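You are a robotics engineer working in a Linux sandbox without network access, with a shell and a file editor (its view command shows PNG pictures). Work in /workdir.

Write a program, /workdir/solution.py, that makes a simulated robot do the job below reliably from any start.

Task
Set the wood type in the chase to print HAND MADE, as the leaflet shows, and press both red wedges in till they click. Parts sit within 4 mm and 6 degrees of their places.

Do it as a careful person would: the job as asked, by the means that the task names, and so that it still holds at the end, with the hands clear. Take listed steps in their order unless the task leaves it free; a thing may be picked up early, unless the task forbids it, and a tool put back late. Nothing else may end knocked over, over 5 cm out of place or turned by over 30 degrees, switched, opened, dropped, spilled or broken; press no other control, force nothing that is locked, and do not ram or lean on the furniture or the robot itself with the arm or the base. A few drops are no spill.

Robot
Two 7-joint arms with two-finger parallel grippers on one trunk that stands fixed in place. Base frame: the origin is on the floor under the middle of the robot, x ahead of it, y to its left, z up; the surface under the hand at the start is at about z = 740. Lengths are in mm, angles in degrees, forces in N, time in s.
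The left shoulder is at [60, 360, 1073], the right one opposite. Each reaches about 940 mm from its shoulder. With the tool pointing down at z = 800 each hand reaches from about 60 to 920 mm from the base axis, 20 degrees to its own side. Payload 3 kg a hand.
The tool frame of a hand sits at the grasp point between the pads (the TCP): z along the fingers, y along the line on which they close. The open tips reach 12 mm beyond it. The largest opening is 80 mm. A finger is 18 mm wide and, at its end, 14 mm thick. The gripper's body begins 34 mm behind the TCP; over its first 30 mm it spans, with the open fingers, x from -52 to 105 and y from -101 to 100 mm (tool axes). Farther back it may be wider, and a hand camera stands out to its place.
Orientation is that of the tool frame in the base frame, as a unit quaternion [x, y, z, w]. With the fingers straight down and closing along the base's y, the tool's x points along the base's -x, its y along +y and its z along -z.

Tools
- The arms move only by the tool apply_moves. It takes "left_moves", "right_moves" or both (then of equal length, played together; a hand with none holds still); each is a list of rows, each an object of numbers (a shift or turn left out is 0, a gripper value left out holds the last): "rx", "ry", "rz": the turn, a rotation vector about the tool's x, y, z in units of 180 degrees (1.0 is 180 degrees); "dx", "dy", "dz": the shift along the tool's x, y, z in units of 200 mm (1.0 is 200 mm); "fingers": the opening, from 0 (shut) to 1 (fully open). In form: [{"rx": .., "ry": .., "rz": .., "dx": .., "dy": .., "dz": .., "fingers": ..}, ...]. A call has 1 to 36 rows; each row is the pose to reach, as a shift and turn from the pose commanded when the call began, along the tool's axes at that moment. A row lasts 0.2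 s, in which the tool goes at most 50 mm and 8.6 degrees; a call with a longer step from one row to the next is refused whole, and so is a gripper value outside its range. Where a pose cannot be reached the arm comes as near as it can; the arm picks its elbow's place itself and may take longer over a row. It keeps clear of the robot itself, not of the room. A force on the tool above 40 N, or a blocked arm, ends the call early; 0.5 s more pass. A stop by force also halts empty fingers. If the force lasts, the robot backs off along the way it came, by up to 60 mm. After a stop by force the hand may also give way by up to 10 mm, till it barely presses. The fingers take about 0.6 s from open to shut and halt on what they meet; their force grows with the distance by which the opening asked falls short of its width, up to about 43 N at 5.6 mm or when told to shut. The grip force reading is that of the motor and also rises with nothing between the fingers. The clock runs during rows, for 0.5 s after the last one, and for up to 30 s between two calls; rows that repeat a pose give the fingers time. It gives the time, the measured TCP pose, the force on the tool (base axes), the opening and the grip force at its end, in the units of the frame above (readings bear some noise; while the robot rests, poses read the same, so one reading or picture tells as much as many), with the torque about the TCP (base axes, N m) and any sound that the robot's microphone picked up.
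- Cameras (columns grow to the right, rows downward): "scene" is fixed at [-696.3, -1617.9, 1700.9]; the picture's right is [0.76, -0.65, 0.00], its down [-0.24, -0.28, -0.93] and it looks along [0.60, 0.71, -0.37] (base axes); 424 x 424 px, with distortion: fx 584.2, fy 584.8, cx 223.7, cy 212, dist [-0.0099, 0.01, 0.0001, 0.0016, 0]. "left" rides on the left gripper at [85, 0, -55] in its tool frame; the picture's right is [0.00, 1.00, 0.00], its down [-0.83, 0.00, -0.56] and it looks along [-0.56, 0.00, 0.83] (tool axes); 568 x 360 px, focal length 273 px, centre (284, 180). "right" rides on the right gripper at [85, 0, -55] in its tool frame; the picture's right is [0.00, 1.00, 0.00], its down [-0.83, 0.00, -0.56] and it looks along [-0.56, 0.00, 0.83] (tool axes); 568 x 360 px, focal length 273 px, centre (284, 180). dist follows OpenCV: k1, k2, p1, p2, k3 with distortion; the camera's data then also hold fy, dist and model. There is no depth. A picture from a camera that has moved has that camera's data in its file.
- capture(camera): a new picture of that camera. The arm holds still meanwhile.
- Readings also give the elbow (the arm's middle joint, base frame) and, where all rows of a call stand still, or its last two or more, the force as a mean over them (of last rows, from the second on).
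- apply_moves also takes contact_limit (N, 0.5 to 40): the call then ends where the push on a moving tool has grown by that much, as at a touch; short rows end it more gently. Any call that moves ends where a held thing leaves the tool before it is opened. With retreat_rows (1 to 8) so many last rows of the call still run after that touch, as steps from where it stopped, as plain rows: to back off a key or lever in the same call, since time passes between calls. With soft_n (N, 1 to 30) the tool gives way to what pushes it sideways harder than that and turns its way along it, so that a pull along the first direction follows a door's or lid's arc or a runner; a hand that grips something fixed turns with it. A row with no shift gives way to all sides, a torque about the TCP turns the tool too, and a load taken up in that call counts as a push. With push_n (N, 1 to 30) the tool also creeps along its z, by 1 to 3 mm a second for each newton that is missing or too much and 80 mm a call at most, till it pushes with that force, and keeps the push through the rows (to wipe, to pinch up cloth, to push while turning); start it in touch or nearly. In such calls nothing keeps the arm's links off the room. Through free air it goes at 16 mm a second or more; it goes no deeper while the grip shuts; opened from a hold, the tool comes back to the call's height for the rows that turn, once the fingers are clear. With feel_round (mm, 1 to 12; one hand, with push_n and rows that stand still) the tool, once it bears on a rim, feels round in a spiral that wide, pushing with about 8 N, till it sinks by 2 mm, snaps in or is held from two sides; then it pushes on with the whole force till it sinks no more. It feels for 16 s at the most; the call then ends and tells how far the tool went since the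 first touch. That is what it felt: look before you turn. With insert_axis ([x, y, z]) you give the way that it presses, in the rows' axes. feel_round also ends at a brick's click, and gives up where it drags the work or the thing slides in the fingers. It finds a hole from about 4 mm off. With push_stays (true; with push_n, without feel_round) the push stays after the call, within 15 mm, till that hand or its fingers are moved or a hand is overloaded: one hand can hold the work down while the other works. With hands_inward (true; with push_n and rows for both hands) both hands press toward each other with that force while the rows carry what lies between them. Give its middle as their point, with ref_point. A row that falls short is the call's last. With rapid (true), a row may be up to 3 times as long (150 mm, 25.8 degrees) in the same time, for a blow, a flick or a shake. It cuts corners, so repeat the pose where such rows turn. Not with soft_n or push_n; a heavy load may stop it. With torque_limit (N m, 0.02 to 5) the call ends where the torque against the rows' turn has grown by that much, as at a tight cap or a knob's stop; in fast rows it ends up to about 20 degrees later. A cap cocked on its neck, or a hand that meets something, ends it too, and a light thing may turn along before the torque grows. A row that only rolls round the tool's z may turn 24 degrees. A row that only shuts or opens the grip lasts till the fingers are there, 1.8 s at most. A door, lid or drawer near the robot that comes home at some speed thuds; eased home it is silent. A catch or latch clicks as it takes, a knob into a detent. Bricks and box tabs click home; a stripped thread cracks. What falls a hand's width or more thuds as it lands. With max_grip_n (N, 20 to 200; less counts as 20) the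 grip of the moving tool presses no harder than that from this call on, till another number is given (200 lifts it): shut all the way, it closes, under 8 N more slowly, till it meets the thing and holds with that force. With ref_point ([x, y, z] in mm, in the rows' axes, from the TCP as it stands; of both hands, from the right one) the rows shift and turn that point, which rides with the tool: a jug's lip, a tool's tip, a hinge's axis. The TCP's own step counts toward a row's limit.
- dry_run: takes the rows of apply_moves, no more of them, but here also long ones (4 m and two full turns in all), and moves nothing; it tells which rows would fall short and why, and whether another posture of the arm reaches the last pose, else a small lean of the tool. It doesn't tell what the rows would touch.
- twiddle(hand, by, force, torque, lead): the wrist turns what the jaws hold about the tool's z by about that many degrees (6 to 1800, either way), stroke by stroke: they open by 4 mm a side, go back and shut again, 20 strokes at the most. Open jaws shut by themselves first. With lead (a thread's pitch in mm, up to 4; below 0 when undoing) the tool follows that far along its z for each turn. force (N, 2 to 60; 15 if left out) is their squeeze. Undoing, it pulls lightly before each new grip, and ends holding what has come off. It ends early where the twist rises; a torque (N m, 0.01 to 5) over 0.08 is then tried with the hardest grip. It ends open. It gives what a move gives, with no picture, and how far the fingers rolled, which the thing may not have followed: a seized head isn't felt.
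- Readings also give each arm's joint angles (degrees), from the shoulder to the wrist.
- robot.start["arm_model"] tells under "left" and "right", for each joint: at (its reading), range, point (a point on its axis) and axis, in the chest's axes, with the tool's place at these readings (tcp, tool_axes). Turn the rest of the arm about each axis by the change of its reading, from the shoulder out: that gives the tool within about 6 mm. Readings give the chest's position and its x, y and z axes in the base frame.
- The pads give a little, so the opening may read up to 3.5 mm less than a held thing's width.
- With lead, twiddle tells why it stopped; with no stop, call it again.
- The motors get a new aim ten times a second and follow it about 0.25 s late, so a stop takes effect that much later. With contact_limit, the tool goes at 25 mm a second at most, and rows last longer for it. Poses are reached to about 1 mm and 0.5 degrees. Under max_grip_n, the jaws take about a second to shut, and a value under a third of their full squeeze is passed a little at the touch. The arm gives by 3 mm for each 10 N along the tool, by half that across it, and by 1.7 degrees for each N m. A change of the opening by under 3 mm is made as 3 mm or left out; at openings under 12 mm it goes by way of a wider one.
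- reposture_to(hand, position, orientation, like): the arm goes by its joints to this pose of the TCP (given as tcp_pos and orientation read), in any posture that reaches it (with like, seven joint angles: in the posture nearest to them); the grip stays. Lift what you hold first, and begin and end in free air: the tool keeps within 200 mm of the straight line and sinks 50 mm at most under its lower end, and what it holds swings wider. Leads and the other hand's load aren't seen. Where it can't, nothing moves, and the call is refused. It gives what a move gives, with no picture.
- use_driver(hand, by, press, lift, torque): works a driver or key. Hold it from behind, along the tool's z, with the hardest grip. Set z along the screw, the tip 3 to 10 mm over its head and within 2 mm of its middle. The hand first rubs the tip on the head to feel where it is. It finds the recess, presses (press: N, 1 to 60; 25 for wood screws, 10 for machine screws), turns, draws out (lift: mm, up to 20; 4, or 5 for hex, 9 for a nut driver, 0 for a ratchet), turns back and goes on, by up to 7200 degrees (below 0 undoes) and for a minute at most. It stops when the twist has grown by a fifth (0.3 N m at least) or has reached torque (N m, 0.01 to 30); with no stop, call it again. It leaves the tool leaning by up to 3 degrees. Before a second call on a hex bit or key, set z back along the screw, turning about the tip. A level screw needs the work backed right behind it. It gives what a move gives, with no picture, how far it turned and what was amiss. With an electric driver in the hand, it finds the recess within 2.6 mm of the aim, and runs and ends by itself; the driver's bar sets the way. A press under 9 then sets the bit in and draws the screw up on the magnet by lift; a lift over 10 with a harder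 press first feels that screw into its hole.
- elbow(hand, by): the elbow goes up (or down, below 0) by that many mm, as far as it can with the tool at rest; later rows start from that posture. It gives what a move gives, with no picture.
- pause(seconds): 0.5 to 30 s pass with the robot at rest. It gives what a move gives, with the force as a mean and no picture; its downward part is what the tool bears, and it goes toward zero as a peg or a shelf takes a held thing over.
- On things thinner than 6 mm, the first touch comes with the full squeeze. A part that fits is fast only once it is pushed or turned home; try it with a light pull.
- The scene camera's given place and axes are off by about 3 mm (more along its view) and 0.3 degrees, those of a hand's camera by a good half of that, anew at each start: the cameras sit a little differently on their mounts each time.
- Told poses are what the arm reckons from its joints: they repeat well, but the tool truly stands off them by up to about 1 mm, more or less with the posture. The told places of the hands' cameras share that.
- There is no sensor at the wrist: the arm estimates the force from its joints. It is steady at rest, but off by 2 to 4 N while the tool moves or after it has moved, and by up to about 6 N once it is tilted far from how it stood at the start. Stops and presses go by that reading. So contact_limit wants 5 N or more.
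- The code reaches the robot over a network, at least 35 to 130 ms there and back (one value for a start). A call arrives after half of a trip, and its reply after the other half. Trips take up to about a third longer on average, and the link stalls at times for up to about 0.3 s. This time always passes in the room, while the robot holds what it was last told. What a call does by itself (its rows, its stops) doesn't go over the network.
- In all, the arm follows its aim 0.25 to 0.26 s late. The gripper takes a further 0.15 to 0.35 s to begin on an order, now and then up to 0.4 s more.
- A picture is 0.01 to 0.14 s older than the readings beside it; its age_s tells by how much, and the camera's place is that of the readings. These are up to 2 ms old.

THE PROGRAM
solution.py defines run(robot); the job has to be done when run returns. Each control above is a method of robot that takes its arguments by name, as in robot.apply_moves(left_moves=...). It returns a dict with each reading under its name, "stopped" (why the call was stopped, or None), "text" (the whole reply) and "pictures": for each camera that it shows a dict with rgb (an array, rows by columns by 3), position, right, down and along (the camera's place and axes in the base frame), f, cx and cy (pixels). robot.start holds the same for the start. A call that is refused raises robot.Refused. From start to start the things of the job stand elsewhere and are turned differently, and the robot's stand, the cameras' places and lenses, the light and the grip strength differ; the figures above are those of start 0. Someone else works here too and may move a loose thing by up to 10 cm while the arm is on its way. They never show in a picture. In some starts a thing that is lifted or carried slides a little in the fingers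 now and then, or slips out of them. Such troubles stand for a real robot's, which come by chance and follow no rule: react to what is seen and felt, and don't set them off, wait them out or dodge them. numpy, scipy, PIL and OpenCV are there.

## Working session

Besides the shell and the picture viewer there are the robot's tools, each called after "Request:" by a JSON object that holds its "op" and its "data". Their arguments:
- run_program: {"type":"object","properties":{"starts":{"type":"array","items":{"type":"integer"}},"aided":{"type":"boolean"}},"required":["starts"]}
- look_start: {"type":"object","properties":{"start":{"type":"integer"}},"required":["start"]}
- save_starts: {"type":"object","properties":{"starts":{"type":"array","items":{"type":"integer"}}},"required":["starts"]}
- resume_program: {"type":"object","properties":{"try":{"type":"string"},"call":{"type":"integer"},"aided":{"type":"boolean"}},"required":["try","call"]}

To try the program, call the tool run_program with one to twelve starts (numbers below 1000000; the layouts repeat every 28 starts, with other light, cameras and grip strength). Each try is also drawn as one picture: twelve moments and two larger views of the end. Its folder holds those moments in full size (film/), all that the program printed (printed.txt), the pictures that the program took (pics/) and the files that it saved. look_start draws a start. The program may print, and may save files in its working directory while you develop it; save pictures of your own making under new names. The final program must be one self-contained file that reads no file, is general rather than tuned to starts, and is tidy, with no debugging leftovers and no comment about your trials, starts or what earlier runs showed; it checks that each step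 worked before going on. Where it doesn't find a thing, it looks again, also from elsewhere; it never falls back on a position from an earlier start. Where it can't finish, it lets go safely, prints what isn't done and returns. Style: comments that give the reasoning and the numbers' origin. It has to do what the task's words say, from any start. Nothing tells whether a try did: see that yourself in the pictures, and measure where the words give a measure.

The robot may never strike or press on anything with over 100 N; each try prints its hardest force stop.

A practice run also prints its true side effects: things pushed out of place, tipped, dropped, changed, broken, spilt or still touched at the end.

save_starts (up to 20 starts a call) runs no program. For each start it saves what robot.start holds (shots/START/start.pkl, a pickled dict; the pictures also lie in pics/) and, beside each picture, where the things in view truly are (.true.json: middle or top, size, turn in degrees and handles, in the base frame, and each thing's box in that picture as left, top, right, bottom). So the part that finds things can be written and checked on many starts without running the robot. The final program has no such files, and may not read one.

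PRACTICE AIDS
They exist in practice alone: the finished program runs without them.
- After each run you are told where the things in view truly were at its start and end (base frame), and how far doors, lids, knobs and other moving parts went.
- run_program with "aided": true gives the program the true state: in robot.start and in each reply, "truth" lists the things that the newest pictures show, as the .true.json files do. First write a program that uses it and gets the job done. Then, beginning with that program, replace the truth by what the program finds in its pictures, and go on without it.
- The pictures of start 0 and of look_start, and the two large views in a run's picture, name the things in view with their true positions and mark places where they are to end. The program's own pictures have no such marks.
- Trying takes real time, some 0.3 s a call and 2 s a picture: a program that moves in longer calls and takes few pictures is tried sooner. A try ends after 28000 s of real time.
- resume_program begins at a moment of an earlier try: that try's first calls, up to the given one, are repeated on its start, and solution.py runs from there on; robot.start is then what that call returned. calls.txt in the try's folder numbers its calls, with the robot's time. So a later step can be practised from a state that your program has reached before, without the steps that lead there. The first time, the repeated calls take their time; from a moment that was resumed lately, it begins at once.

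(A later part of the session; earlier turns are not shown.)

```bash
cd /workdir; cat src/g_job.py
```

```text
# ---------------------------------------------------------------------------------------------------------------
# The job
# ---------------------------------------------------------------------------------------------------------------
class Trouble(Exception):
    """A step went wrong, and may be tried again."""


class Job:
    def __init__(self, robot):
        self.bench, self.slots = Bench(), leaflet_steps()
        self.arms = [Arm(robot, 'left'), Arm(robot, 'right')]
        self.sought = None     # the part that is being handled, till it is known to lie well again
        self.refuge = None     # where the held part goes on the table, if it doesn't go into the chase
        self.missed = pose()   # where a part was last looked for in vain
        self.surveys, self.unsure = 0, True

    # -- Getting about ------------------------------------------------------------------------------------------
    def route(self, arm, goal, opening):
        """Waypoints to a goal, or None.  Far out or near the leaflet, the hand draws back before it turns."""
        def gap(T):
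            return self.bench.leaflet.gap(apply(T, points)).min()

        start, points = arm.aim, hand_points(opening)
        if arm.load:
            part, grip = arm.load
            points = np.vstack([points, part.box(inverse(grip.T)).corners()])
        least = min(8.0, gap(start) - 1, max(gap(goal) - 1, 2))
        for back in (0, 40, 80, 130, 200):
            stops = [pose(*-back * pose(yaw=arm.bearing(T))[:2, 0]) @ T for T in (start, goal) if back] + [goal]
            poses = [T for a, b in zip([start] + stops, stops) for T in arm.line(a, b, EASY)]
            if all(arm.stretch(T) < WRIST_REACH and gap(T) > least for T in poses):
                return stops
        return None

    def travel(self, arm, goal, **options):
        """Bring a hand, with what it holds, to a pose above the things on the table."""
        for last_try in (False, True):
            stops = self.route(arm, goal, options.get('opening', arm.opening))
            stopped = arm.go(*stops, wait=1, **options) if stops else OUT_OF_REACH
            if not stopped:
                return
            if last_try or stopped != OUT_OF_REACH:
                raise Trouble(stopped)
            self.swing(arm, arm.drawn_in(goal))   # a joint has come to its end

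    def move(self, arm, *goals, **options):
        stopped = arm.go(*goals, **options)
        if stopped:
            raise Trouble(stopped)

    def swing(self, arm, goal):
        start = arm.drawn_in(arm.aim)
        if np.abs(difference(arm.aim, start)).max() > 20:
            arm.go(*(self.route(arm, start, arm.opening) or [start]))
        arm.swing(goal)

    def park(self, arm):
        if distance(arm.aim, arm.rest) > 20:
            self.swing(arm, arm.rest)

    def approach(self, arm, goal, narrowest=0.0):
        """Bring an empty hand to a pose, with the other arm out of the way and the fingers as wide as they can be."""
        self.park(self.arms[arm is self.arms[0]])
        if np.abs(difference(arm.aim, goal) / (3, 3, 6, 1, 1, 1)).max() > 40:
            self.swing(arm, arm.drawn_in(goal))
        opening = next((opening for opening in range(80, int(narrowest), -10)
                        if self.bench.leaflet.gap(apply(goal, hand_points(opening))).min() > 8), narrowest)
        if abs(opening - arm.opening) > 3 and self.bench.leaflet.gap(apply(arm.aim, hand_points(80))).min() < 8:
            self.swing(arm, arm.drawn_in(goal))   # there is no room to open them here
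        self.travel(arm, goal, opening=opening)

    # -- Looking round ------------------------------------------------------------------------------------------
    def survey(self):
        """Eight pictures from 260 mm up cover the table.  Each survey takes them from other places than the last."""
        bench, views = self.bench, []
        shift = ((0, 0), (-60, 60), (-30, -70))[self.surveys % 3]
        self.surveys += 1
        for arm in self.arms:
            shots = []
            for x, y in np.add(((480, 400), (480, 135), (740, 135), (740, 400)), shift):
                (self.travel if shots else self.approach)(arm, pose(x, y * arm.sign, TABLE + 260, pitch=STEEP))
                shots.append(arm.picture())
            arm.calibrate([picture for picture, _ in shots])
            views += [View(*shot, arm.mount, arm.opening, arm.cast) for shot in shots]
        bench.leaflet = find_leaflet(views)
        bench.chase, score = find_chase(views, grid((250, -500), (1000, 500), 4.0))
        log('chase score', score)
        if score < 1.0 or not bench.refit_chase(views):   # a chase in full view scores over 2
            raise Trouble('the chase is not to be seen')
        for view in views:
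            bench.note(view)
        self.unsure = False

    def viewpoint(self, arm, place, back, aside, height):
        """A pose whose camera looks down at a place from at least so far back toward the shoulder."""
        for back in range(back, 400, 20):
            pitch = min(STEEP, 26 - np.degrees(np.arctan2(back, height)))   # keeps the fingers from hiding the place
            hand = (pose(*place, TABLE + height, arm.bearing(pose(*place))) @ pose(-back, aside, pitch=pitch)
                    @ pose(*MOUNT[:3, 3]))
            if arm.stretch(hand) < WRIST_REACH - 20 and self.bench.leaflet.gap(apply(hand, hand_points(80))).min() > 20:
                break
        return hand

    def look_round(self, box):
        """Up to four pictures of a thing's place, from different sides.  They cover 100 mm all round it."""
        place, height = box.corners()[:, :2].mean(0), max(230, box.corners()[:, 2].max() - TABLE + 160)
        arm, move = self.arms[int(place[1] < 0)], self.approach
        for back, aside in ((100, -70), (10, -70), (10, 70), (100, 70)):
            move(arm, self.viewpoint(arm, place, back, aside, height))
            move = self.travel
            yield arm.look()

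    # -- Choosing -----------------------------------------------------------------------------------------------
    def leeway(self, arm, part, T, grip):
        """How much room there is for an arm to take a part at T with this grip, or to leave it there."""
        hand, points = T @ grip.T, apply(T, grip.points)
        if points[:, 2].min() < TABLE + 2 or not (arm.reaches(hand, 5) and arm.reaches(grip.rise @ hand, 5)):
            return -1.0
        return min(self.bench.room(points, but=part), (WRIST_REACH - arm.stretch(hand)) / 3)

    def can_set(self, arm, slot, grip):
        hands = [self.bench.chase @ T @ grip.T for T in [slot.above, *slot.way()]]
        hands += [self.bench.chase @ slot.touching(grip)] if slot.touch else []
        spare = 2 if slot.far else 10   # near its full stretch an arm follows less well, so that is a last resort
        return all(arm.reaches(hand, spare) and self.bench.leaflet.gap(apply(hand, hand_points(grip.width))).min() > 8
                   for hand in hands)

    def direct_ways(self, part, T, slot):
        """Ways to take a part from T straight to its slot, as (arm, the part's pose, grip), the plainest first."""
        lies = [T, T @ pose(yaw=180)] if part.name in SAME_BOTH_WAYS else [T]
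        for grip in setting_grips(slot):
            ways = [(arm, lie, grip) for arm in self.arms if self.can_set(arm, slot, grip)
                    for lie in lies if self.leeway(arm, part, lie, grip) > 2.5]
            yield from sorted(ways, key=lambda way: self.effort(*way, self.bench.chase @ slot.T))

    def effort(self, arm, T, grip, goal):
        """Long reaches and wide turns of the wrist count against a way, and so does a change of arms."""
        ends = (T @ grip.T, goal @ grip.T)
        return (sum(max(arm.stretch(hand) - 600, 0) for hand in ends)
                + abs(arm.twist(ends[0]) - arm.twist(ends[1])) / 4 + 30 * (distance(arm.aim, arm.rest) < 20))

    def ways_over(self, part, T, moves, least):
        """Ways to move a part from T to a free place, as (arm, grip, its pose there), the plain and roomy ones first.

        Each of the moves is a cost, a grip and the tilt that the part is to have when it is let go.
        """
        holds = [(cost - 8 * min(leeway, 6), arm, grip, tilt) for cost, grip, tilt in moves for arm in self.arms
                 if (leeway := self.leeway(arm, part, T, grip)) > least]
        holds = sorted(holds, key=lambda hold: hold[0])[:6]
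        for place, turn in itertools.product(self.bench.free_places(part) if holds else (), TURNS):
            for _, arm, grip, tilt in holds:
                goal = part.resting(pose(yaw=heading(T @ grip.T) - heading(tilt @ grip.T) + turn) @ tilt, place)
                if self.leeway(arm, part, goal, grip) > 6 and self.bench.has_room(part, goal):
                    yield arm, grip, goal
                    break

    def way_round(self, part, slot):
        """A move on the table that brings a part nearer to going into its slot, or None.

        A toppled part is turned up if that can be done where it lies.  Otherwise a part goes as it is to a place
        from which the next step can be taken.
        """
        def onward(T):
            return next(self.ways_over(part, T, turning, 3) if turning else self.direct_ways(part, T, slot), None)

        turning, level = upturns(part), [(grip.cost, grip, nearest_lie(part.T)) for grip in table_grips(part)]
        ways = (way for way in self.ways_over(part, part.T, level, 0) if onward(way[2]))
        return turning and onward(part.T) or next(ways, None)

    def choose(self, slot):
        """Which part to fetch for a slot, and how: (part, arm, grip, place on the table or None for the slot)."""
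        parts = sorted((part for part in self.bench.loose if part.name == slot.name),
                       key=lambda part: distance(part.T, self.bench.chase))
        for part in parts:
            for arm, part.T, grip in self.direct_ways(part, part.T, slot):
                return part, arm, grip, None
        for part in parts:
            way = self.way_round(part, slot)
            if way:
                return (part, *way)
        if parts:
            self.unsure = slot.far = True
        else:   # it may have fallen into the chase unnoticed
            self.sought = Part(slot.name, self.bench.chase)
        raise Trouble('no grip reaches it' if parts else 'it is not to be seen')

    # -- Handling -----------------------------------------------------------------------------------------------
    def sight(self, part, arm, grip):
        """Look at a part from just above its grip.  Returns it as seen, or None if that grip no longer suits it."""
        self.approach(arm, grip.rise @ part.T @ grip.T, grip.span + 6)
        self.bench.loose.remove(part)
        found = self.bench.look_for(part, [arm.look()])
        if not found and distance(self.missed, part.T) < 4:
            return part   # since it was last missed here, other pictures have shown it again; so a finger hides it
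        if not found:
            self.sought, self.missed = part, part.T
            raise Trouble('it is no longer where it was')
        seen = min(found, key=lambda new: distance(new.T, part.T))
        if distance(seen.T, part.T) > 15:
            raise Trouble('it has been moved')
        if part.name in SAME_BOTH_WAYS and abs(wrap(heading(seen.T) - heading(part.T))) > 90:
            seen.T = seen.T @ pose(yaw=180)
        suits = abs(wrap(heading(seen.T) - heading(part.T))) < 12 and self.leeway(arm, seen, seen.T, grip) > 0
        return seen if suits else None

    def take(self, part, arm, grip):
        """Come down on a part with the fingers as wide as its neighbours allow, grip it and lift it."""
        bench, hand = self.bench, part.T @ grip.T
        bench.loose = [other for other in bench.loose if other is not part]
        self.sought = part
        opening = next((grip.span + extra for extra in ((8, 6) if grip.rolled else (14, 11, 8, 6))
                        if bench.room(apply(hand, hand_points(grip.span + extra))) > 3), grip.span + 5)
        arm.go(arm.aim, opening=opening, wait=1)
        self.move(arm, part.T @ grip.before, speed=EASY, wait=1)
        self.move(arm, hand, speed=SLOW, contact_limit=10)
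        arm.go(hand, opening=0, wait=2)
        part.handled |= arm.opening > 3
        if not grip.width - 3.5 < arm.opening < grip.span + 1.5:   # the pads give by up to 3.5 mm
            width = arm.opening
            arm.go(hand, opening=opening, wait=3)
            raise Trouble('the fingers closed to %.1f mm' % width)
        arm.load = part, grip
        self.move(arm, pose(z=max(CARRY - part.height(), 10)) @ hand, speed=EASY)

    def measure_hold(self, arm):
        """Look at the part in the fingers.  Returns the picture, and the hand's pose in the part's frame."""
        part, grip = arm.load
        view = arm.look(grip.width)
        hand = view.tool @ DOWN
        # The pads fix the part along the line on which they close; it can slide and turn between them.
        along, across = np.eye(3)[[0, 1] if abs(grip.T[1, 1]) > 0.5 else [1, 0]]
        leeway = np.r_[0.3 + along + (0, 0, 1), 0.3 + 1.5 * across]
        guesses = [hand @ inverse(grip.T) @ pose(*(shift * along - (0, 0, slid)))
                   for slid in (0, 3, 6) for shift in (0, -3, 3)]
        T, support = fit_part(view, part, guesses, leeway, lit=False)
        log('hold', part.name, difference(guesses[0], T), '%.2f' % support, T[:3, 3])
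        return view, inverse(T) @ hand if support > 0.6 else grip.T

    def let_go(self, arm):
        _, grip = arm.load
        arm.go(arm.aim, opening=grip.span + 5, wait=2)
        arm.load = None
        arm.rise(grip.rise[2, 3] + 15)

    def put_down(self, arm):
        """Put the held part down at its refuge.  If the way there has failed once, it is put down where it is."""
        (part, grip), goal, self.refuge = arm.load, self.refuge, None
        if goal is not None:
            over = pose(z=CARRY) @ goal @ grip.T
            level = max(arm.aim[2, 3], over[2, 3]) + 8   # the part's corners dip as it is turned
            self.move(arm, pose(z=level - arm.aim[2, 3]) @ arm.aim, speed=EASY)
            self.travel(arm, pose(z=level - over[2, 3]) @ over, speed=EASY)
        part.T = arm.aim @ inverse(grip.T)
        arm.go(pose(z=-part.height() - 0.5) @ arm.aim, speed=SLOW, contact_limit=8)
        if not arm.holds():
            raise Trouble('it has slipped')
        part.T = arm.hand @ inverse(grip.T)
        self.let_go(arm)
        self.count_as_loose(part)

    def seat(self, arm, slot, failures):
        """One try at bringing the held part from above its slot down into it.  True if it got there."""
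        bench, (part, grip) = self.bench, arm.load
        self.travel(arm, bench.chase @ slot.above @ grip.T, speed=EASY)
        view, hold = self.measure_hold(arm)
        if not bench.follow_chase(view, [part.box(view.tool @ DOWN @ inverse(hold))]):
            self.unsure = True
            raise Trouble('the chase is not where it was')
        tips = apply(hold, hand_points(grip.width))[:, 2].min()
        if tips > part.size[2] - 3:
            raise Trouble('it has slid too far in the fingers')
        lowest = max(slot.clear + 1 - tips, FLOOR + 0.5)
        sag = pose(*(arm.aim - view.tool @ DOWN)[:3, 3])   # the arm stands this far off its aim hereabouts
        first, *pushes, last = [sag @ bench.chase @ pose(z=max(lowest - T[2, 3], 0)) @ T @ hold
                                for T in slot.way(failures)]
        if not (arm.go(first, speed=SLOW, contact_limit=8) or arm.go(*pushes, speed=SLOW, wait=1)):
            # The hand goes down from where the push really left it, so that the part doesn't rub on its neighbour.
            arm.go(pose(*0.7 * (arm.hand - arm.aim)[:2, 3]) @ last, speed=SLOW, contact_limit=10)
        log('seat', part.name, 'lowest %.1f' % lowest, (arm.hand - last)[:3, 3].round(1), 'chase %.2f' % bench.last_fit[0], bench.chase[:3, 3], '%.1f' % heading(bench.chase))
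        if not arm.holds():
            raise Trouble('it has slipped')
        if arm.hand[2, 3] - last[2, 3] < 3.5 and distance(arm.hand, last) < 6:
            return True
        self.move(arm, pose(z=first[2, 3] + CARRY - SLIDE - arm.aim[2, 3]) @ arm.aim, speed=EASY)
        return False

    def touch(self, arm, slot, grip):
        """Bring the shut fingers down to a slot's place to be touched.  Returns how far above it they stopped."""
        hand = self.bench.chase @ slot.touching(grip)
        over = pose(z=TABLE + CARRY + 5 + TIP - hand[2, 3]) @ hand
        self.travel(arm, pose(z=20) @ over, speed=EASY, opening=0)
        self.move(arm, over, speed=EASY, wait=2)
        arm.go(hand, speed=SLOW, contact_limit=8)
        return arm.hand[2, 3] - hand[2, 3]

    def push_home(self, arm, slot, grip):
        """Push the first bar up to the first line with the back of the shut fingers, and ease off again."""
        if self.touch(arm, slot, grip) > 3.5:
            raise Trouble('something is in the way behind the bar')
        end, eased = (self.bench.chase @ pose(y=SHORT + 6 + y) @ slot.touching(grip) for y in (NIP, -3))
        self.move(arm, end, end, eased, speed=SLOW)
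        arm.rise(HOVER + 20, opening=40)

    def feel_bar(self, arm, slot, grip):
        """Feel whether the second bar has fallen to the floor; its left end might have caught on the rim."""
        height = self.touch(arm, slot, grip) - 2
        log('bar height', height)
        arm.rise(HOVER + 5, opening=40)
        if height > 3.5:
            raise Trouble('it lies too high')

    def clicked(self):
        """Whether the next wedge has been heard to click."""
        return sum(arm.clicks for arm in self.arms) > sum(part.kind == 'wedge' for part in self.bench.set)

    def press(self, arm):
        """Push down on a wedge till it clicks.  Push fits take 30 N at most."""
        for force in (22, 30):
            if not self.clicked():
                arm.go(arm.aim, wait=5, push_n=force)

    def finish(self, arm, slot, grip):
        """What is left to do with the bare fingers once a part lies in its slot.  Returns where it is then."""
        if slot.name == 'wedge' and not self.clicked():   # it may have slid in the fingers; press on its top
            self.touch(arm, slot, grip)
            self.press(arm)
            arm.rise(HOVER + 15, opening=40)
            if not self.clicked():
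                self.sought.T = self.sought.rolled(self.sought.T, 180)   # if it ever fell, it may be upside down
                raise Trouble('it does not click')
        elif slot.name == 'bar' and slot.clear == FLOOR:
            self.push_home(arm, slot, grip)
            return self.bench.chase @ slot.T
        elif slot.name == 'bar':
            self.feel_bar(arm, slot, grip)
        return self.bench.chase @ slot.rest

    def put_in(self, arm, slot):
        """Bring the held part into its slot, and make sure that it is there."""
        bench, (part, grip) = self.bench, arm.load
        if not any(self.seat(arm, slot, failures) for failures in range(3)):
            raise Trouble('it does not go down into its place')
        if part.kind == 'wedge':
            self.press(arm)
        self.let_go(arm)
        part.T = bench.chase @ slot.rest
        part.T = self.finish(arm, slot, grip)
        view = arm.look()
        bench.follow_chase(view, [part.box()])
        bench.follow_type(view)
        if not shows(view, part):
            raise Trouble('it is not to be seen in its place')
        self.count_as_set(part)

    def count_as_set(self, part):
        self.bench.set.append(Part(part.name, inverse(self.bench.chase) @ part.T))
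        self.sought = None

    def count_as_loose(self, part):
        """If a part stands on the table it can be fetched like any other; if not, it stays sought."""
        if self.bench.in_the_open(part) and part.settle() and part.T[2, 2] > 0.9:
            self.bench.loose.append(Part(part.name, part.T, 0.5))
            self.sought = None

    # -- Troubles -----------------------------------------------------------------------------------------------
    def empty_hands(self):
        for arm in self.arms:
            if arm.load and not arm.holds():
                part, grip = arm.load
                part.T, arm.load = arm.hand @ inverse(grip.T), None
            if arm.load:
                self.put_down(arm)
            elif arm.aim[2, 3] < TABLE + 70:
                arm.rise(HOVER)

    def seek(self):
        """Find the part again that has slipped or was moved.  It stays sought unless it stands on the table."""
        bench, part = self.bench, self.sought
        views = list(self.look_round(part.box()))
        bench.refit_chase(views)
        for view in views:
            bench.follow_type(view)
        new = bench.look_for(part, views)
        log('seek', [(p.name, p.T[:2, 3].round().tolist()) for p in new])
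        score = 0.0
        if part.handled or not new:
            # A toppled part may be taken for an upright one, so the new sightings have to be borne out.
            others = [other for other in bench.loose if other not in new]
            known = others + [Part(other.name, bench.chase @ other.T) for other in bench.set]
            part.T, score = find_stray(views, part, known, bench.chase, bench.leaflet)
            log('stray', part.name, '%.2f' % score, apply(part.T, (0, 0, 10)), part.T[2, :3])
        if score > 0.25:   # a part that lies on its like, and so is hardest to see, scores over 0.3
            bench.loose = others
            self.count_as_loose(part)
            return
        self.sought, self.unsure = None, not new
        if not new:
            raise Trouble('it is not to be seen')

    def retrieve(self, slot):
        """Deal with a part that doesn't stand on the table: it stays in its slot, or goes to a free place."""
        part = self.sought
        ways = [(arm, grip) for grip in setting_grips(slot) for arm in self.arms if self.can_set(arm, slot, grip)]
        if ways and slot.takes(part, self.bench.chase):
            arm, grip = ways[0]
            self.approach(arm, grip.rise @ self.bench.chase @ slot.above @ grip.T)
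            part.T = self.finish(arm, slot, grip)
            self.count_as_set(part)
            return
        way = self.way_round(part, slot)
        if not way:
            raise Trouble('it has fallen where no grip reaches it')
        arm, grip, self.refuge = way
        log('retrieve', part.name, arm.side, 'cost %.0f' % grip.cost, (part.T @ grip.T)[2, :3], self.refuge[:3, 3], self.refuge[2, :3])
        self.approach(arm, grip.rise @ part.T @ grip.T, grip.span + 6)
        self.take(part, arm, grip)
        self.put_down(arm)

    # -- The whole ----------------------------------------------------------------------------------------------
    def fetch(self, slot):
        """Take a part to its slot, or else to a place from which it can go there."""
        part, arm, grip, place = self.choose(slot)
        log('==', slot.name, arm.side, part.T[:2, 3], 'cost %.0f' % grip.cost, None if place is None else place[:2, 3])
        part = self.sight(part, arm, grip)
        if part:
            self.refuge = part.T if place is None else place
            self.take(part, arm, grip)
            if place is None:
                self.put_in(arm, slot)
            else:
                self.put_down(arm)

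    def fill(self, slot):
        """Fill the next slot.  After a trouble the robot empties its hands, looks again and starts afresh."""
        filled, troubles = len(self.bench.set), []
        for _ in range(14):
            try:
                self.empty_hands()
                if self.unsure:
                    self.survey()
                if self.sought:
                    self.seek()
                if self.sought:
                    self.retrieve(slot)
                else:
                    self.fetch(slot)
            except Trouble as trouble:
                print('Trouble with the %s: %s' % (slot.name, trouble))
                troubles.append(trouble)
                self.unsure |= len(troubles) % 3 == 0   # the chase may not be where it is thought to be
                log('TROUBLE', slot.name, trouble)
            if len(self.bench.set) > filled:
                return
        raise Trouble(troubles[-1] if troubles else 'it does not stay where it is put')

    def inspect(self):
        """The slots in which no picture of the locked chase shows the right part."""
        bench, doubtful = self.bench, self.slots
        for view in self.look_round(chase_boxes(bench.chase)[0]):
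            bench.follow_chase(view)
            doubtful = [slot for slot in doubtful if not shows(view, Part(slot.name, bench.chase @ slot.T))]
            if not doubtful:
                break
        return doubtful

    def withdraw(self):
        """Put down whatever is still held, and take both hands away from the table."""
        for _ in range(3):
            try:
                self.empty_hands()
                for arm in self.arms:
                    self.park(arm)
                return
            except Trouble as trouble:
                print('While clearing the hands:', trouble)


def run(robot):
    job = Job(robot)
    try:
        for slot in job.slots:
            job.fill(slot)
        doubtful = [slot.name for slot in job.inspect()]
        verdict = 'Not seen in place: %s.' % ', '.join(doubtful) if doubtful else 'All is in place.'
        print('Both wedges have clicked.', verdict)
    except Trouble as trouble:
        undone = [slot.name for slot in job.slots[len(job.bench.set):]] or ['the last look']
        print('Not done: %s (%s: %s).' % (', '.join(undone), undone[0], trouble))
    finally:
        job.withdraw()
```

```bash
cd /workdir; cat src/a_geometry.py src/e_bench.py; cat dev/lib.py
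```

```text
"""Set wood type in a chase to print HAND MADE, and lock it with two wedges.

The hand cameras find every part by its colour and shape.  The parts go in as the leaflet numbers them:
side stick, first line, spacing bar, second line, spacing bar, wedges.  Lengths are in mm, angles in degrees.
"""
import itertools

import cv2
import numpy as np
from scipy.spatial import ConvexHull
from scipy.spatial.transform import Rotation

# ---------------------------------------------------------------------------------------------------------------
# The things.  Each has its origin in the middle of its underside, z up.  The chase lies as in the leaflet's view
# from above: x to the right, y away from the wedge pockets.  Sizes are measured in the hand cameras' pictures,
# heights by touch.
# ---------------------------------------------------------------------------------------------------------------
TABLE = 740.0
FLOOR, RIM = 5.0, 15.0                      # the chase's floor and rim, over the table
OUTER, INNER = (95.0, 81.0), (80.0, 66.0)   # half sizes of the chase's rim
POCKETS = (-49.0, 31.0)                     # middles of the wedge pockets along x
POCKET_HALF, LUG_WIDTH, LUG_END = 15.6, 5.0, -54.0   # a lug stands on either side of a pocket, as high as the rim
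MARK_HALF, MARK_Y = 13.7, (-65.0, -49.0)    # the red patch on a pocket's floor
LEAFLET_HALF, LEAFLET_LEAN = 211.0, 27.0    # the leaflet's half width; it leans back by a little more than this
RELIEF = 3.0                                # a letter stands this far out of its block
SIZES = {'block': (28.0, 40.0, 20.0), 'bar': (140.0, 16.0, 19.0), 'stick': (131.0, 18.0, 19.0),
         'wedge': (30.0, 18.0, 21.0)}
WEDGE_TAPER = (0.6, 1.9, 4.5)               # a wedge's foot is drawn in by this much along x and y, up to this height
ROUNDED = 0.15                              # the edges are broken, so the outline lies this far in

# The faces of the type, mirrored as they are on the blocks: strokes 4.7 mm wide in a field of 22 x 34 mm.
# T and L are spares; they are listed so that they are not taken for another letter.
STROKE = 4.7
STROKES = {
    'H': [[(-8.7, -20), (-8.7, 20)], [(8.7, -20), (8.7, 20)], [(-8, 0), (8, 0)]],
    'A': [[(-9.7, -20), (-0.2, 20)], [(9.7, -20), (0.2, 20)], [(-6, -6), (6, -6)]],
    'N': [[(-8.7, -20), (-8.7, 20)], [(8.7, -20), (8.7, 20)], [(-8.7, -17), (8.7, 17)]],
    'D': [[(8.7, 14.7), (0, 14.7), (-5, 13), (-8, 9), (-8.7, 4), (-8.7, -4), (-8, -9), (-5, -13), (0, -14.7),
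           (8.7, -14.7)], [(8.7, -20), (8.7, 20)]],
    'M': [[(-9.2, -20), (-9.2, 20)], [(9.2, -20), (9.2, 20)], [(-8.7, 17), (0, -7.5), (8.7, 17)]],
    'E': [[(8.2, -20), (8.2, 20)], [(-8.2, 14.7), (8, 14.7)], [(-5.5, 0), (8, 0)], [(-8.2, -14.7), (8, -14.7)]],
    'T': [[(0, -20), (0, 15)], [(-9, 14.7), (9, 14.7)]],
    'L': [[(7, -20), (7, 20)], [(-7, -14.7), (7, -14.7)]],
}
LEAF_HALF = [(0, 17), (4.5, 12), (8.3, 6), (9.5, 1), (8.3, -4), (5, -8), (1.4, -10), (1.4, -17)]
GLYPHS = list(STROKES) + ['leaf']
SAME_BOTH_WAYS = ('H', 'N', 'bar', 'stick', 'wedge')   # a half turn leaves these as they are


def pose(x=0.0, y=0.0, z=0.0, yaw=0.0, pitch=0.0, roll=0.0):
    """A 4 x 4 pose: rolled about x, pitched about y, turned about z, then shifted."""
    T = np.eye(4)
    if yaw or pitch or roll:
        T[:3, :3] = Rotation.from_euler('ZYX', [yaw, pitch, roll], degrees=True).as_matrix()
    T[:3, 3] = x, y, z
    return T


def inverse(T):
    result = np.eye(4)
    result[:3, :3] = T[:3, :3].T
    result[:3, 3] = -T[:3, :3].T @ T[:3, 3]
    return result


def apply(T, points):
    return np.asarray(points, float) @ T[:3, :3].T + T[:3, 3]


def nudged(T, step):
    """T, shifted by step[:3] and turned by the rotation vector step[3:], both in its own axes."""
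    D = pose(*step[:3])
    D[:3, :3] = Rotation.from_rotvec(step[3:], degrees=True).as_matrix()
    return T @ D


def difference(A, B):
    """The step for which nudged(A, step) is B."""
    D = inverse(A) @ B
    return np.r_[D[:3, 3], Rotation.from_matrix(D[:3, :3]).as_rotvec(degrees=True)]


def heading(T):
    """The turn of a pose about the vertical, read from its y axis, which a pitch leaves level."""
    return float(np.degrees(np.arctan2(-T[0, 1], T[1, 1])))


def wrap(angle, period=360.0):
    return (angle + period / 2) % period - period / 2


def distance(A, B):
    """How far two poses lie apart on the table."""
    return float(np.linalg.norm(A[:2, 3] - B[:2, 3]))


def grid(low, high, cell):
    """Places (x, y) from low to high; rows run along y, columns along x."""
    return np.dstack(np.meshgrid(*(np.arange(a, b + cell / 2, cell) for a, b in zip(low, high))))


def lifted(places, z):
    return np.concatenate([places, np.full_like(places[..., :1], z, float)], axis=-1)


class Box:
    """A cuboid from low to high in the frame T."""

    def __init__(self, T, low, high):
        self.T, self.low, self.high = T, np.array(low, float), np.array(high, float)

    def corners(self):
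        return apply(self.T, list(itertools.product(*zip(self.low, self.high))))

    def gap(self, points):
        """The distance of each point from the box, below 0 inside it."""
        local = apply(inverse(self.T), points)
        out = np.maximum(self.low - local, local - self.high)
        return np.linalg.norm(np.maximum(out, 0), axis=-1) + np.minimum(out.max(-1), 0)

    def hides(self, eye, points):
        """For each point, whether the box stands between it and the eye."""
        back = inverse(self.T)
        start = apply(back, eye)
        rays = apply(back, points) - start + 1e-9
        a, b = (self.low - start) / rays, (self.high - start) / rays
        enter, leave = np.minimum(a, b).max(1), np.maximum(a, b).min(1)
        return (enter < leave) & (enter < 1 - 0.5 / np.linalg.norm(rays, axis=1)) & (leave > 0)


# A part that has fallen may rest on any of its faces.
LIES = [pose(), pose(roll=90), pose(pitch=90), pose(roll=-90), pose(pitch=-90), pose(pitch=180)]


def nearest_lie(T):
    return max(LIES, key=lambda lie: T[2, :3] @ lie[2, :3])


class Part:
    """A loose part: 'bar', 'stick', 'wedge', or a block named by its glyph."""

    def __init__(self, name, T, score=0.0):
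        self.name, self.T, self.score = name, T, score
        self.kind = 'block' if name in GLYPHS else name
        self.size, self.long = np.array(SIZES[self.kind]), self.kind in ('bar', 'stick')
        self.handled = False   # once it has been in the fingers it may lie anyhow

    def box(self, T=None, relief=True):
        x, y, z = self.size
        top = z + (RELIEF if relief and self.kind == 'block' else 0)
        return Box(self.T if T is None else T, (-x / 2, -y / 2, 0), (x / 2, y / 2, top))

    def relief(self, T):
        """The room that a block's letter may take up; from aslant it hides the block's far edge."""
        z = self.size[2]
        return [Box(T, (-12, -17, z), (12, 17, z + RELIEF + 1))] if self.kind == 'block' else []

    def rolled(self, T, angle):
        """The pose T, rolled about the line through the part's middle."""
        return T @ pose(z=self.size[2] / 2, roll=angle) @ pose(z=-self.size[2] / 2)

    def resting(self, turn, place):
        """The part's pose with this turn, its middle over a place and its lowest corner on the table."""
        corners = self.box(turn).corners()
        return pose(*(place - corners[:, :2].mean(0)), TABLE - corners[:, 2].min()) @ turn

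    def height(self):
        """How high its lowest corner is over the table."""
        return self.box().corners()[:, 2].min() - TABLE

    def settle(self):
        """Whether one of its faces is on the table, as nearly as pictures can tell.  If so, its pose is levelled."""
        lie, corners = nearest_lie(self.T), self.box().corners()
        flat = self.T[2, :3] @ lie[2, :3] > 0.97 and np.sort(corners[:, 2])[3] < TABLE + 5
        if flat:
            self.T = self.resting(pose(yaw=heading(self.T @ inverse(lie))) @ lie, corners[:, :2].mean(0))
        return flat

    def turns_left(self, T):
        """How many quarter turns between the fingers would stand it upright.

        A bar is too long to be held by its ends, so from its side it has to go by way of standing on end.
        """
        axis = np.abs(T[2, :3]).argmax()
        return (1, 2, 0)[axis] if self.long else (1, 1, 2 * int(T[2, 2] < 0))[axis]


def chase_boxes(T):
    """The chase as cuboids: floor, four rims, four lugs."""
    (X, Y), (x, y) = OUTER, INNER
    boxes = [Box(T, (-X, -Y, 0), (X, Y, FLOOR)),
             Box(T, (-X, y, 0), (X, Y, RIM)), Box(T, (-X, -Y, 0), (X, -y, RIM)),
             Box(T, (x, -Y, 0), (X, Y, RIM)), Box(T, (-X, -Y, 0), (-x, Y, RIM))]
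    for middle in POCKETS:
        for left in (middle - POCKET_HALF - LUG_WIDTH, middle + POCKET_HALF):
            boxes.append(Box(T, (left, -y, 0), (left + LUG_WIDTH, LUG_END, RIM)))
    return boxes


# ---------------------------------------------------------------------------------------------------------------
# What is known of the table
# ---------------------------------------------------------------------------------------------------------------
def same_thing(a, b):
    """Whether two sightings take up the same room."""
    return min(a.box().gap(b.T[:3, 3] + (0, 0, 8)), b.box().gap(a.T[:3, 3] + (0, 0, 8))) < 3


def share_of(view, points, name):
    return float(np.mean(view.labels_at(points) == LABEL[name]))


def top_face(part):
    half = part.size[:2] / 2 - 2
    return apply(part.T, lifted(grid(-half, half, 4.0).reshape(-1, 2), part.size[2]))


def refine(view, part):
    """A sighting, fitted to the picture's edges.  A block's face is read again where its edges say it is."""
    guesses = [part.T @ pose(x) for x in ((0, -4, 4) if part.long else (0,))]
    T, support = fit_part(view, part, guesses, (4, 4, 0.5, 0, 0, 4))
    if support < 0.4:
        return part
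    if part.kind == 'block':
        return read_block(view, T, 0.0)
    return Part(part.name, T, part.score)


def shows(view, part):
    """Whether a picture shows a part at its pose, within about 3 mm."""
    if part.kind == 'block':
        seen = read_block(view, part.T, 3.0)
        turn = wrap(heading(seen.T) - heading(part.T), 180 if part.name in SAME_BOTH_WAYS else 360)
        log('shows', part.name, seen.name, '%.2f' % seen.score, difference(part.T, seen.T)[[0, 1]], '%.0f' % turn)
        return seen.name == part.name and seen.score > 0.68 and abs(turn) < 8
    labels = view.labels_at(top_face(part))
    labels = labels[labels != UNSEEN]
    log('shows', part.name, len(labels), '%.2f' % np.isin(labels, colours_of(part.kind)).mean())
    return len(labels) > 10 and np.isin(labels, colours_of(part.kind)).mean() > 0.6


class Bench:
    def __init__(self):
        self.chase, self.leaflet = None, Box(pose(2000), (0, 0, 0), (1, 1, 1))   # out of the way till it is seen
        self.loose, self.set = [], []   # a set part's pose is kept in the chase's frame

    def in_the_open(self, part):
        """Whether a part's middle is neither in the chase nor behind the leaflet's face."""
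        whole_chase = Box(self.chase, (-OUTER[0], -OUTER[1], -10), (*OUTER, RIM))
        return min(box.gap(part.T[:3, 3]) for box in (whole_chase, self.leaflet)) > 0

    def note(self, view):
        """Bring the list of loose parts up to date."""
        found = find_blocks(view, TABLE) + [part for kind in ('bar', 'stick', 'wedge')
                                            for part in find_plain(view, TABLE, kind)]
        table = view.table_top()
        found = [refine(view, part) for part in found
                 if view.sample(table, view.project(part.T[None, None, :3, 3])) == 1 and self.in_the_open(part)]
        for part in found:
            part.score *= min(1.0, 250 / np.linalg.norm(part.T[:3, 3] - view.eye))   # a near sighting is worth more
        self.loose = [old for old in self.loose   # where bare table shows, a part is gone
                      if share_of(view, top_face(old), 'table') < 0.6 and self.in_the_open(old)]
        for part in found:
            rivals = [old for old in self.loose if same_thing(old, part)]
            if part.score > 0.75 or all(part.score > old.score - 0.05 for old in rivals):
                self.loose = [old for old in self.loose if old not in rivals] + [part]

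    def look_for(self, part, views):
        """Note these pictures.  Returns the sightings that may be this part, and not a twin known to lie elsewhere."""
        twins = [twin for twin in self.loose if twin.name == part.name and not same_thing(twin, part)]
        for view in views:
            self.note(view)
        return [seen for seen in self.loose
                if seen.name == part.name and not any(same_thing(seen, twin) for twin in twins)]

    def set_boxes(self):
        return [part.box(self.chase @ part.T) for part in self.set]

    def obstacles(self, but=None):
        return [part.box() for part in self.loose if part is not but] + self.set_boxes() + chase_boxes(self.chase)

    def room(self, points, but=None):
        """The least distance of these points from the leaflet and from the things on the table."""
        low = points[points[:, 2] < TABLE + 60]
        gaps = [self.leaflet.gap(points).min() - 4]   # the leaflet's place is less well known
        if len(low):
            middle, radius = low.mean(0), np.linalg.norm(low - low.mean(0), axis=1).max()
            gaps += [box.gap(low).min() for box in self.obstacles(but) if box.gap(middle) < radius + 15]
        return min(gaps)

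    def free_places(self, part):
        """Places on the table with room for the fingers, those that make the least detour for a part first."""
        places = grid((400, -420), (730, 420), 30.0).reshape(-1, 2)
        detour = sum(np.linalg.norm(places - T[:2, 3], axis=1) for T in (part.T, part.T, self.chase))
        gaps = np.min([box.gap(lifted(places, TABLE + 3)) for box in self.obstacles(but=part)], axis=0)
        return [places[i] for i in np.argsort(detour) if gaps[i] > 45]

    def has_room(self, part, T):
        """Whether a part can be put down at T without coming near anything else."""
        return self.room(apply(T @ pose(z=part.size[2] / 2), surface(part)[0]), but=part) > 10

    def follow_type(self, view):
        """Bring the places of the set blocks up to date; the bars push them on."""
        for seen in find_blocks(view, self.chase[2, 3] + FLOOR):
            T = inverse(self.chase) @ seen.T
            for part in self.set:
                if part.name == seen.name and (np.abs(T[:2, 3] - part.T[:2, 3]) < (8, 25)).all():
                    part.T = pose(*T[:2, 3], FLOOR)

    def follow_chase(self, view, hiding=()):
        """Fit the chase to a picture.  False if it is not where it was."""
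        level = pose(*self.chase[:2, 3], TABLE, heading(self.chase))
        hiding = list(hiding) + self.set_boxes() + chase_boxes(level)[1:]
        T, support, spread = fit_edges(view, CHASE_EDGES, level, (4, 4, 0.8, 0.25, 0.25, 2), hiding, (10, 6, 3, 2))
        self.last_fit = (support, spread)
        if support < 0.45 or spread[:2].max() > 1.5:
            return False
        self.chase = T
        return True

    def refit_chase(self, views):
        """Fit the chase to those pictures that show its middle, to the most central one last."""
        off = [np.abs(view.project(self.chase[:3, 3]) / view.centre - 1).max() for view in views]
        return any([self.follow_chase(views[i]) for i in np.argsort(off)[::-1] if off[i] < 0.85])
import glob
for _f in sorted(glob.glob('/workdir/src/*.py')): exec(compile(open(_f).read(),_f,'exec'))
np.set_printoptions(suppress=True,precision=2,linewidth=200)
def toolof(d):
    T=np.eye(4); p=d['pic']
    T[:3,:3]=np.array([p['right'],p['down'],p['along']]).T@MOUNT[:3,:3].T
    u,_,v=np.linalg.svd(T[:3,:3]); T[:3,:3]=u@v
    T[:3,3]=d['tcp']; return T
def log(*a): pass
```

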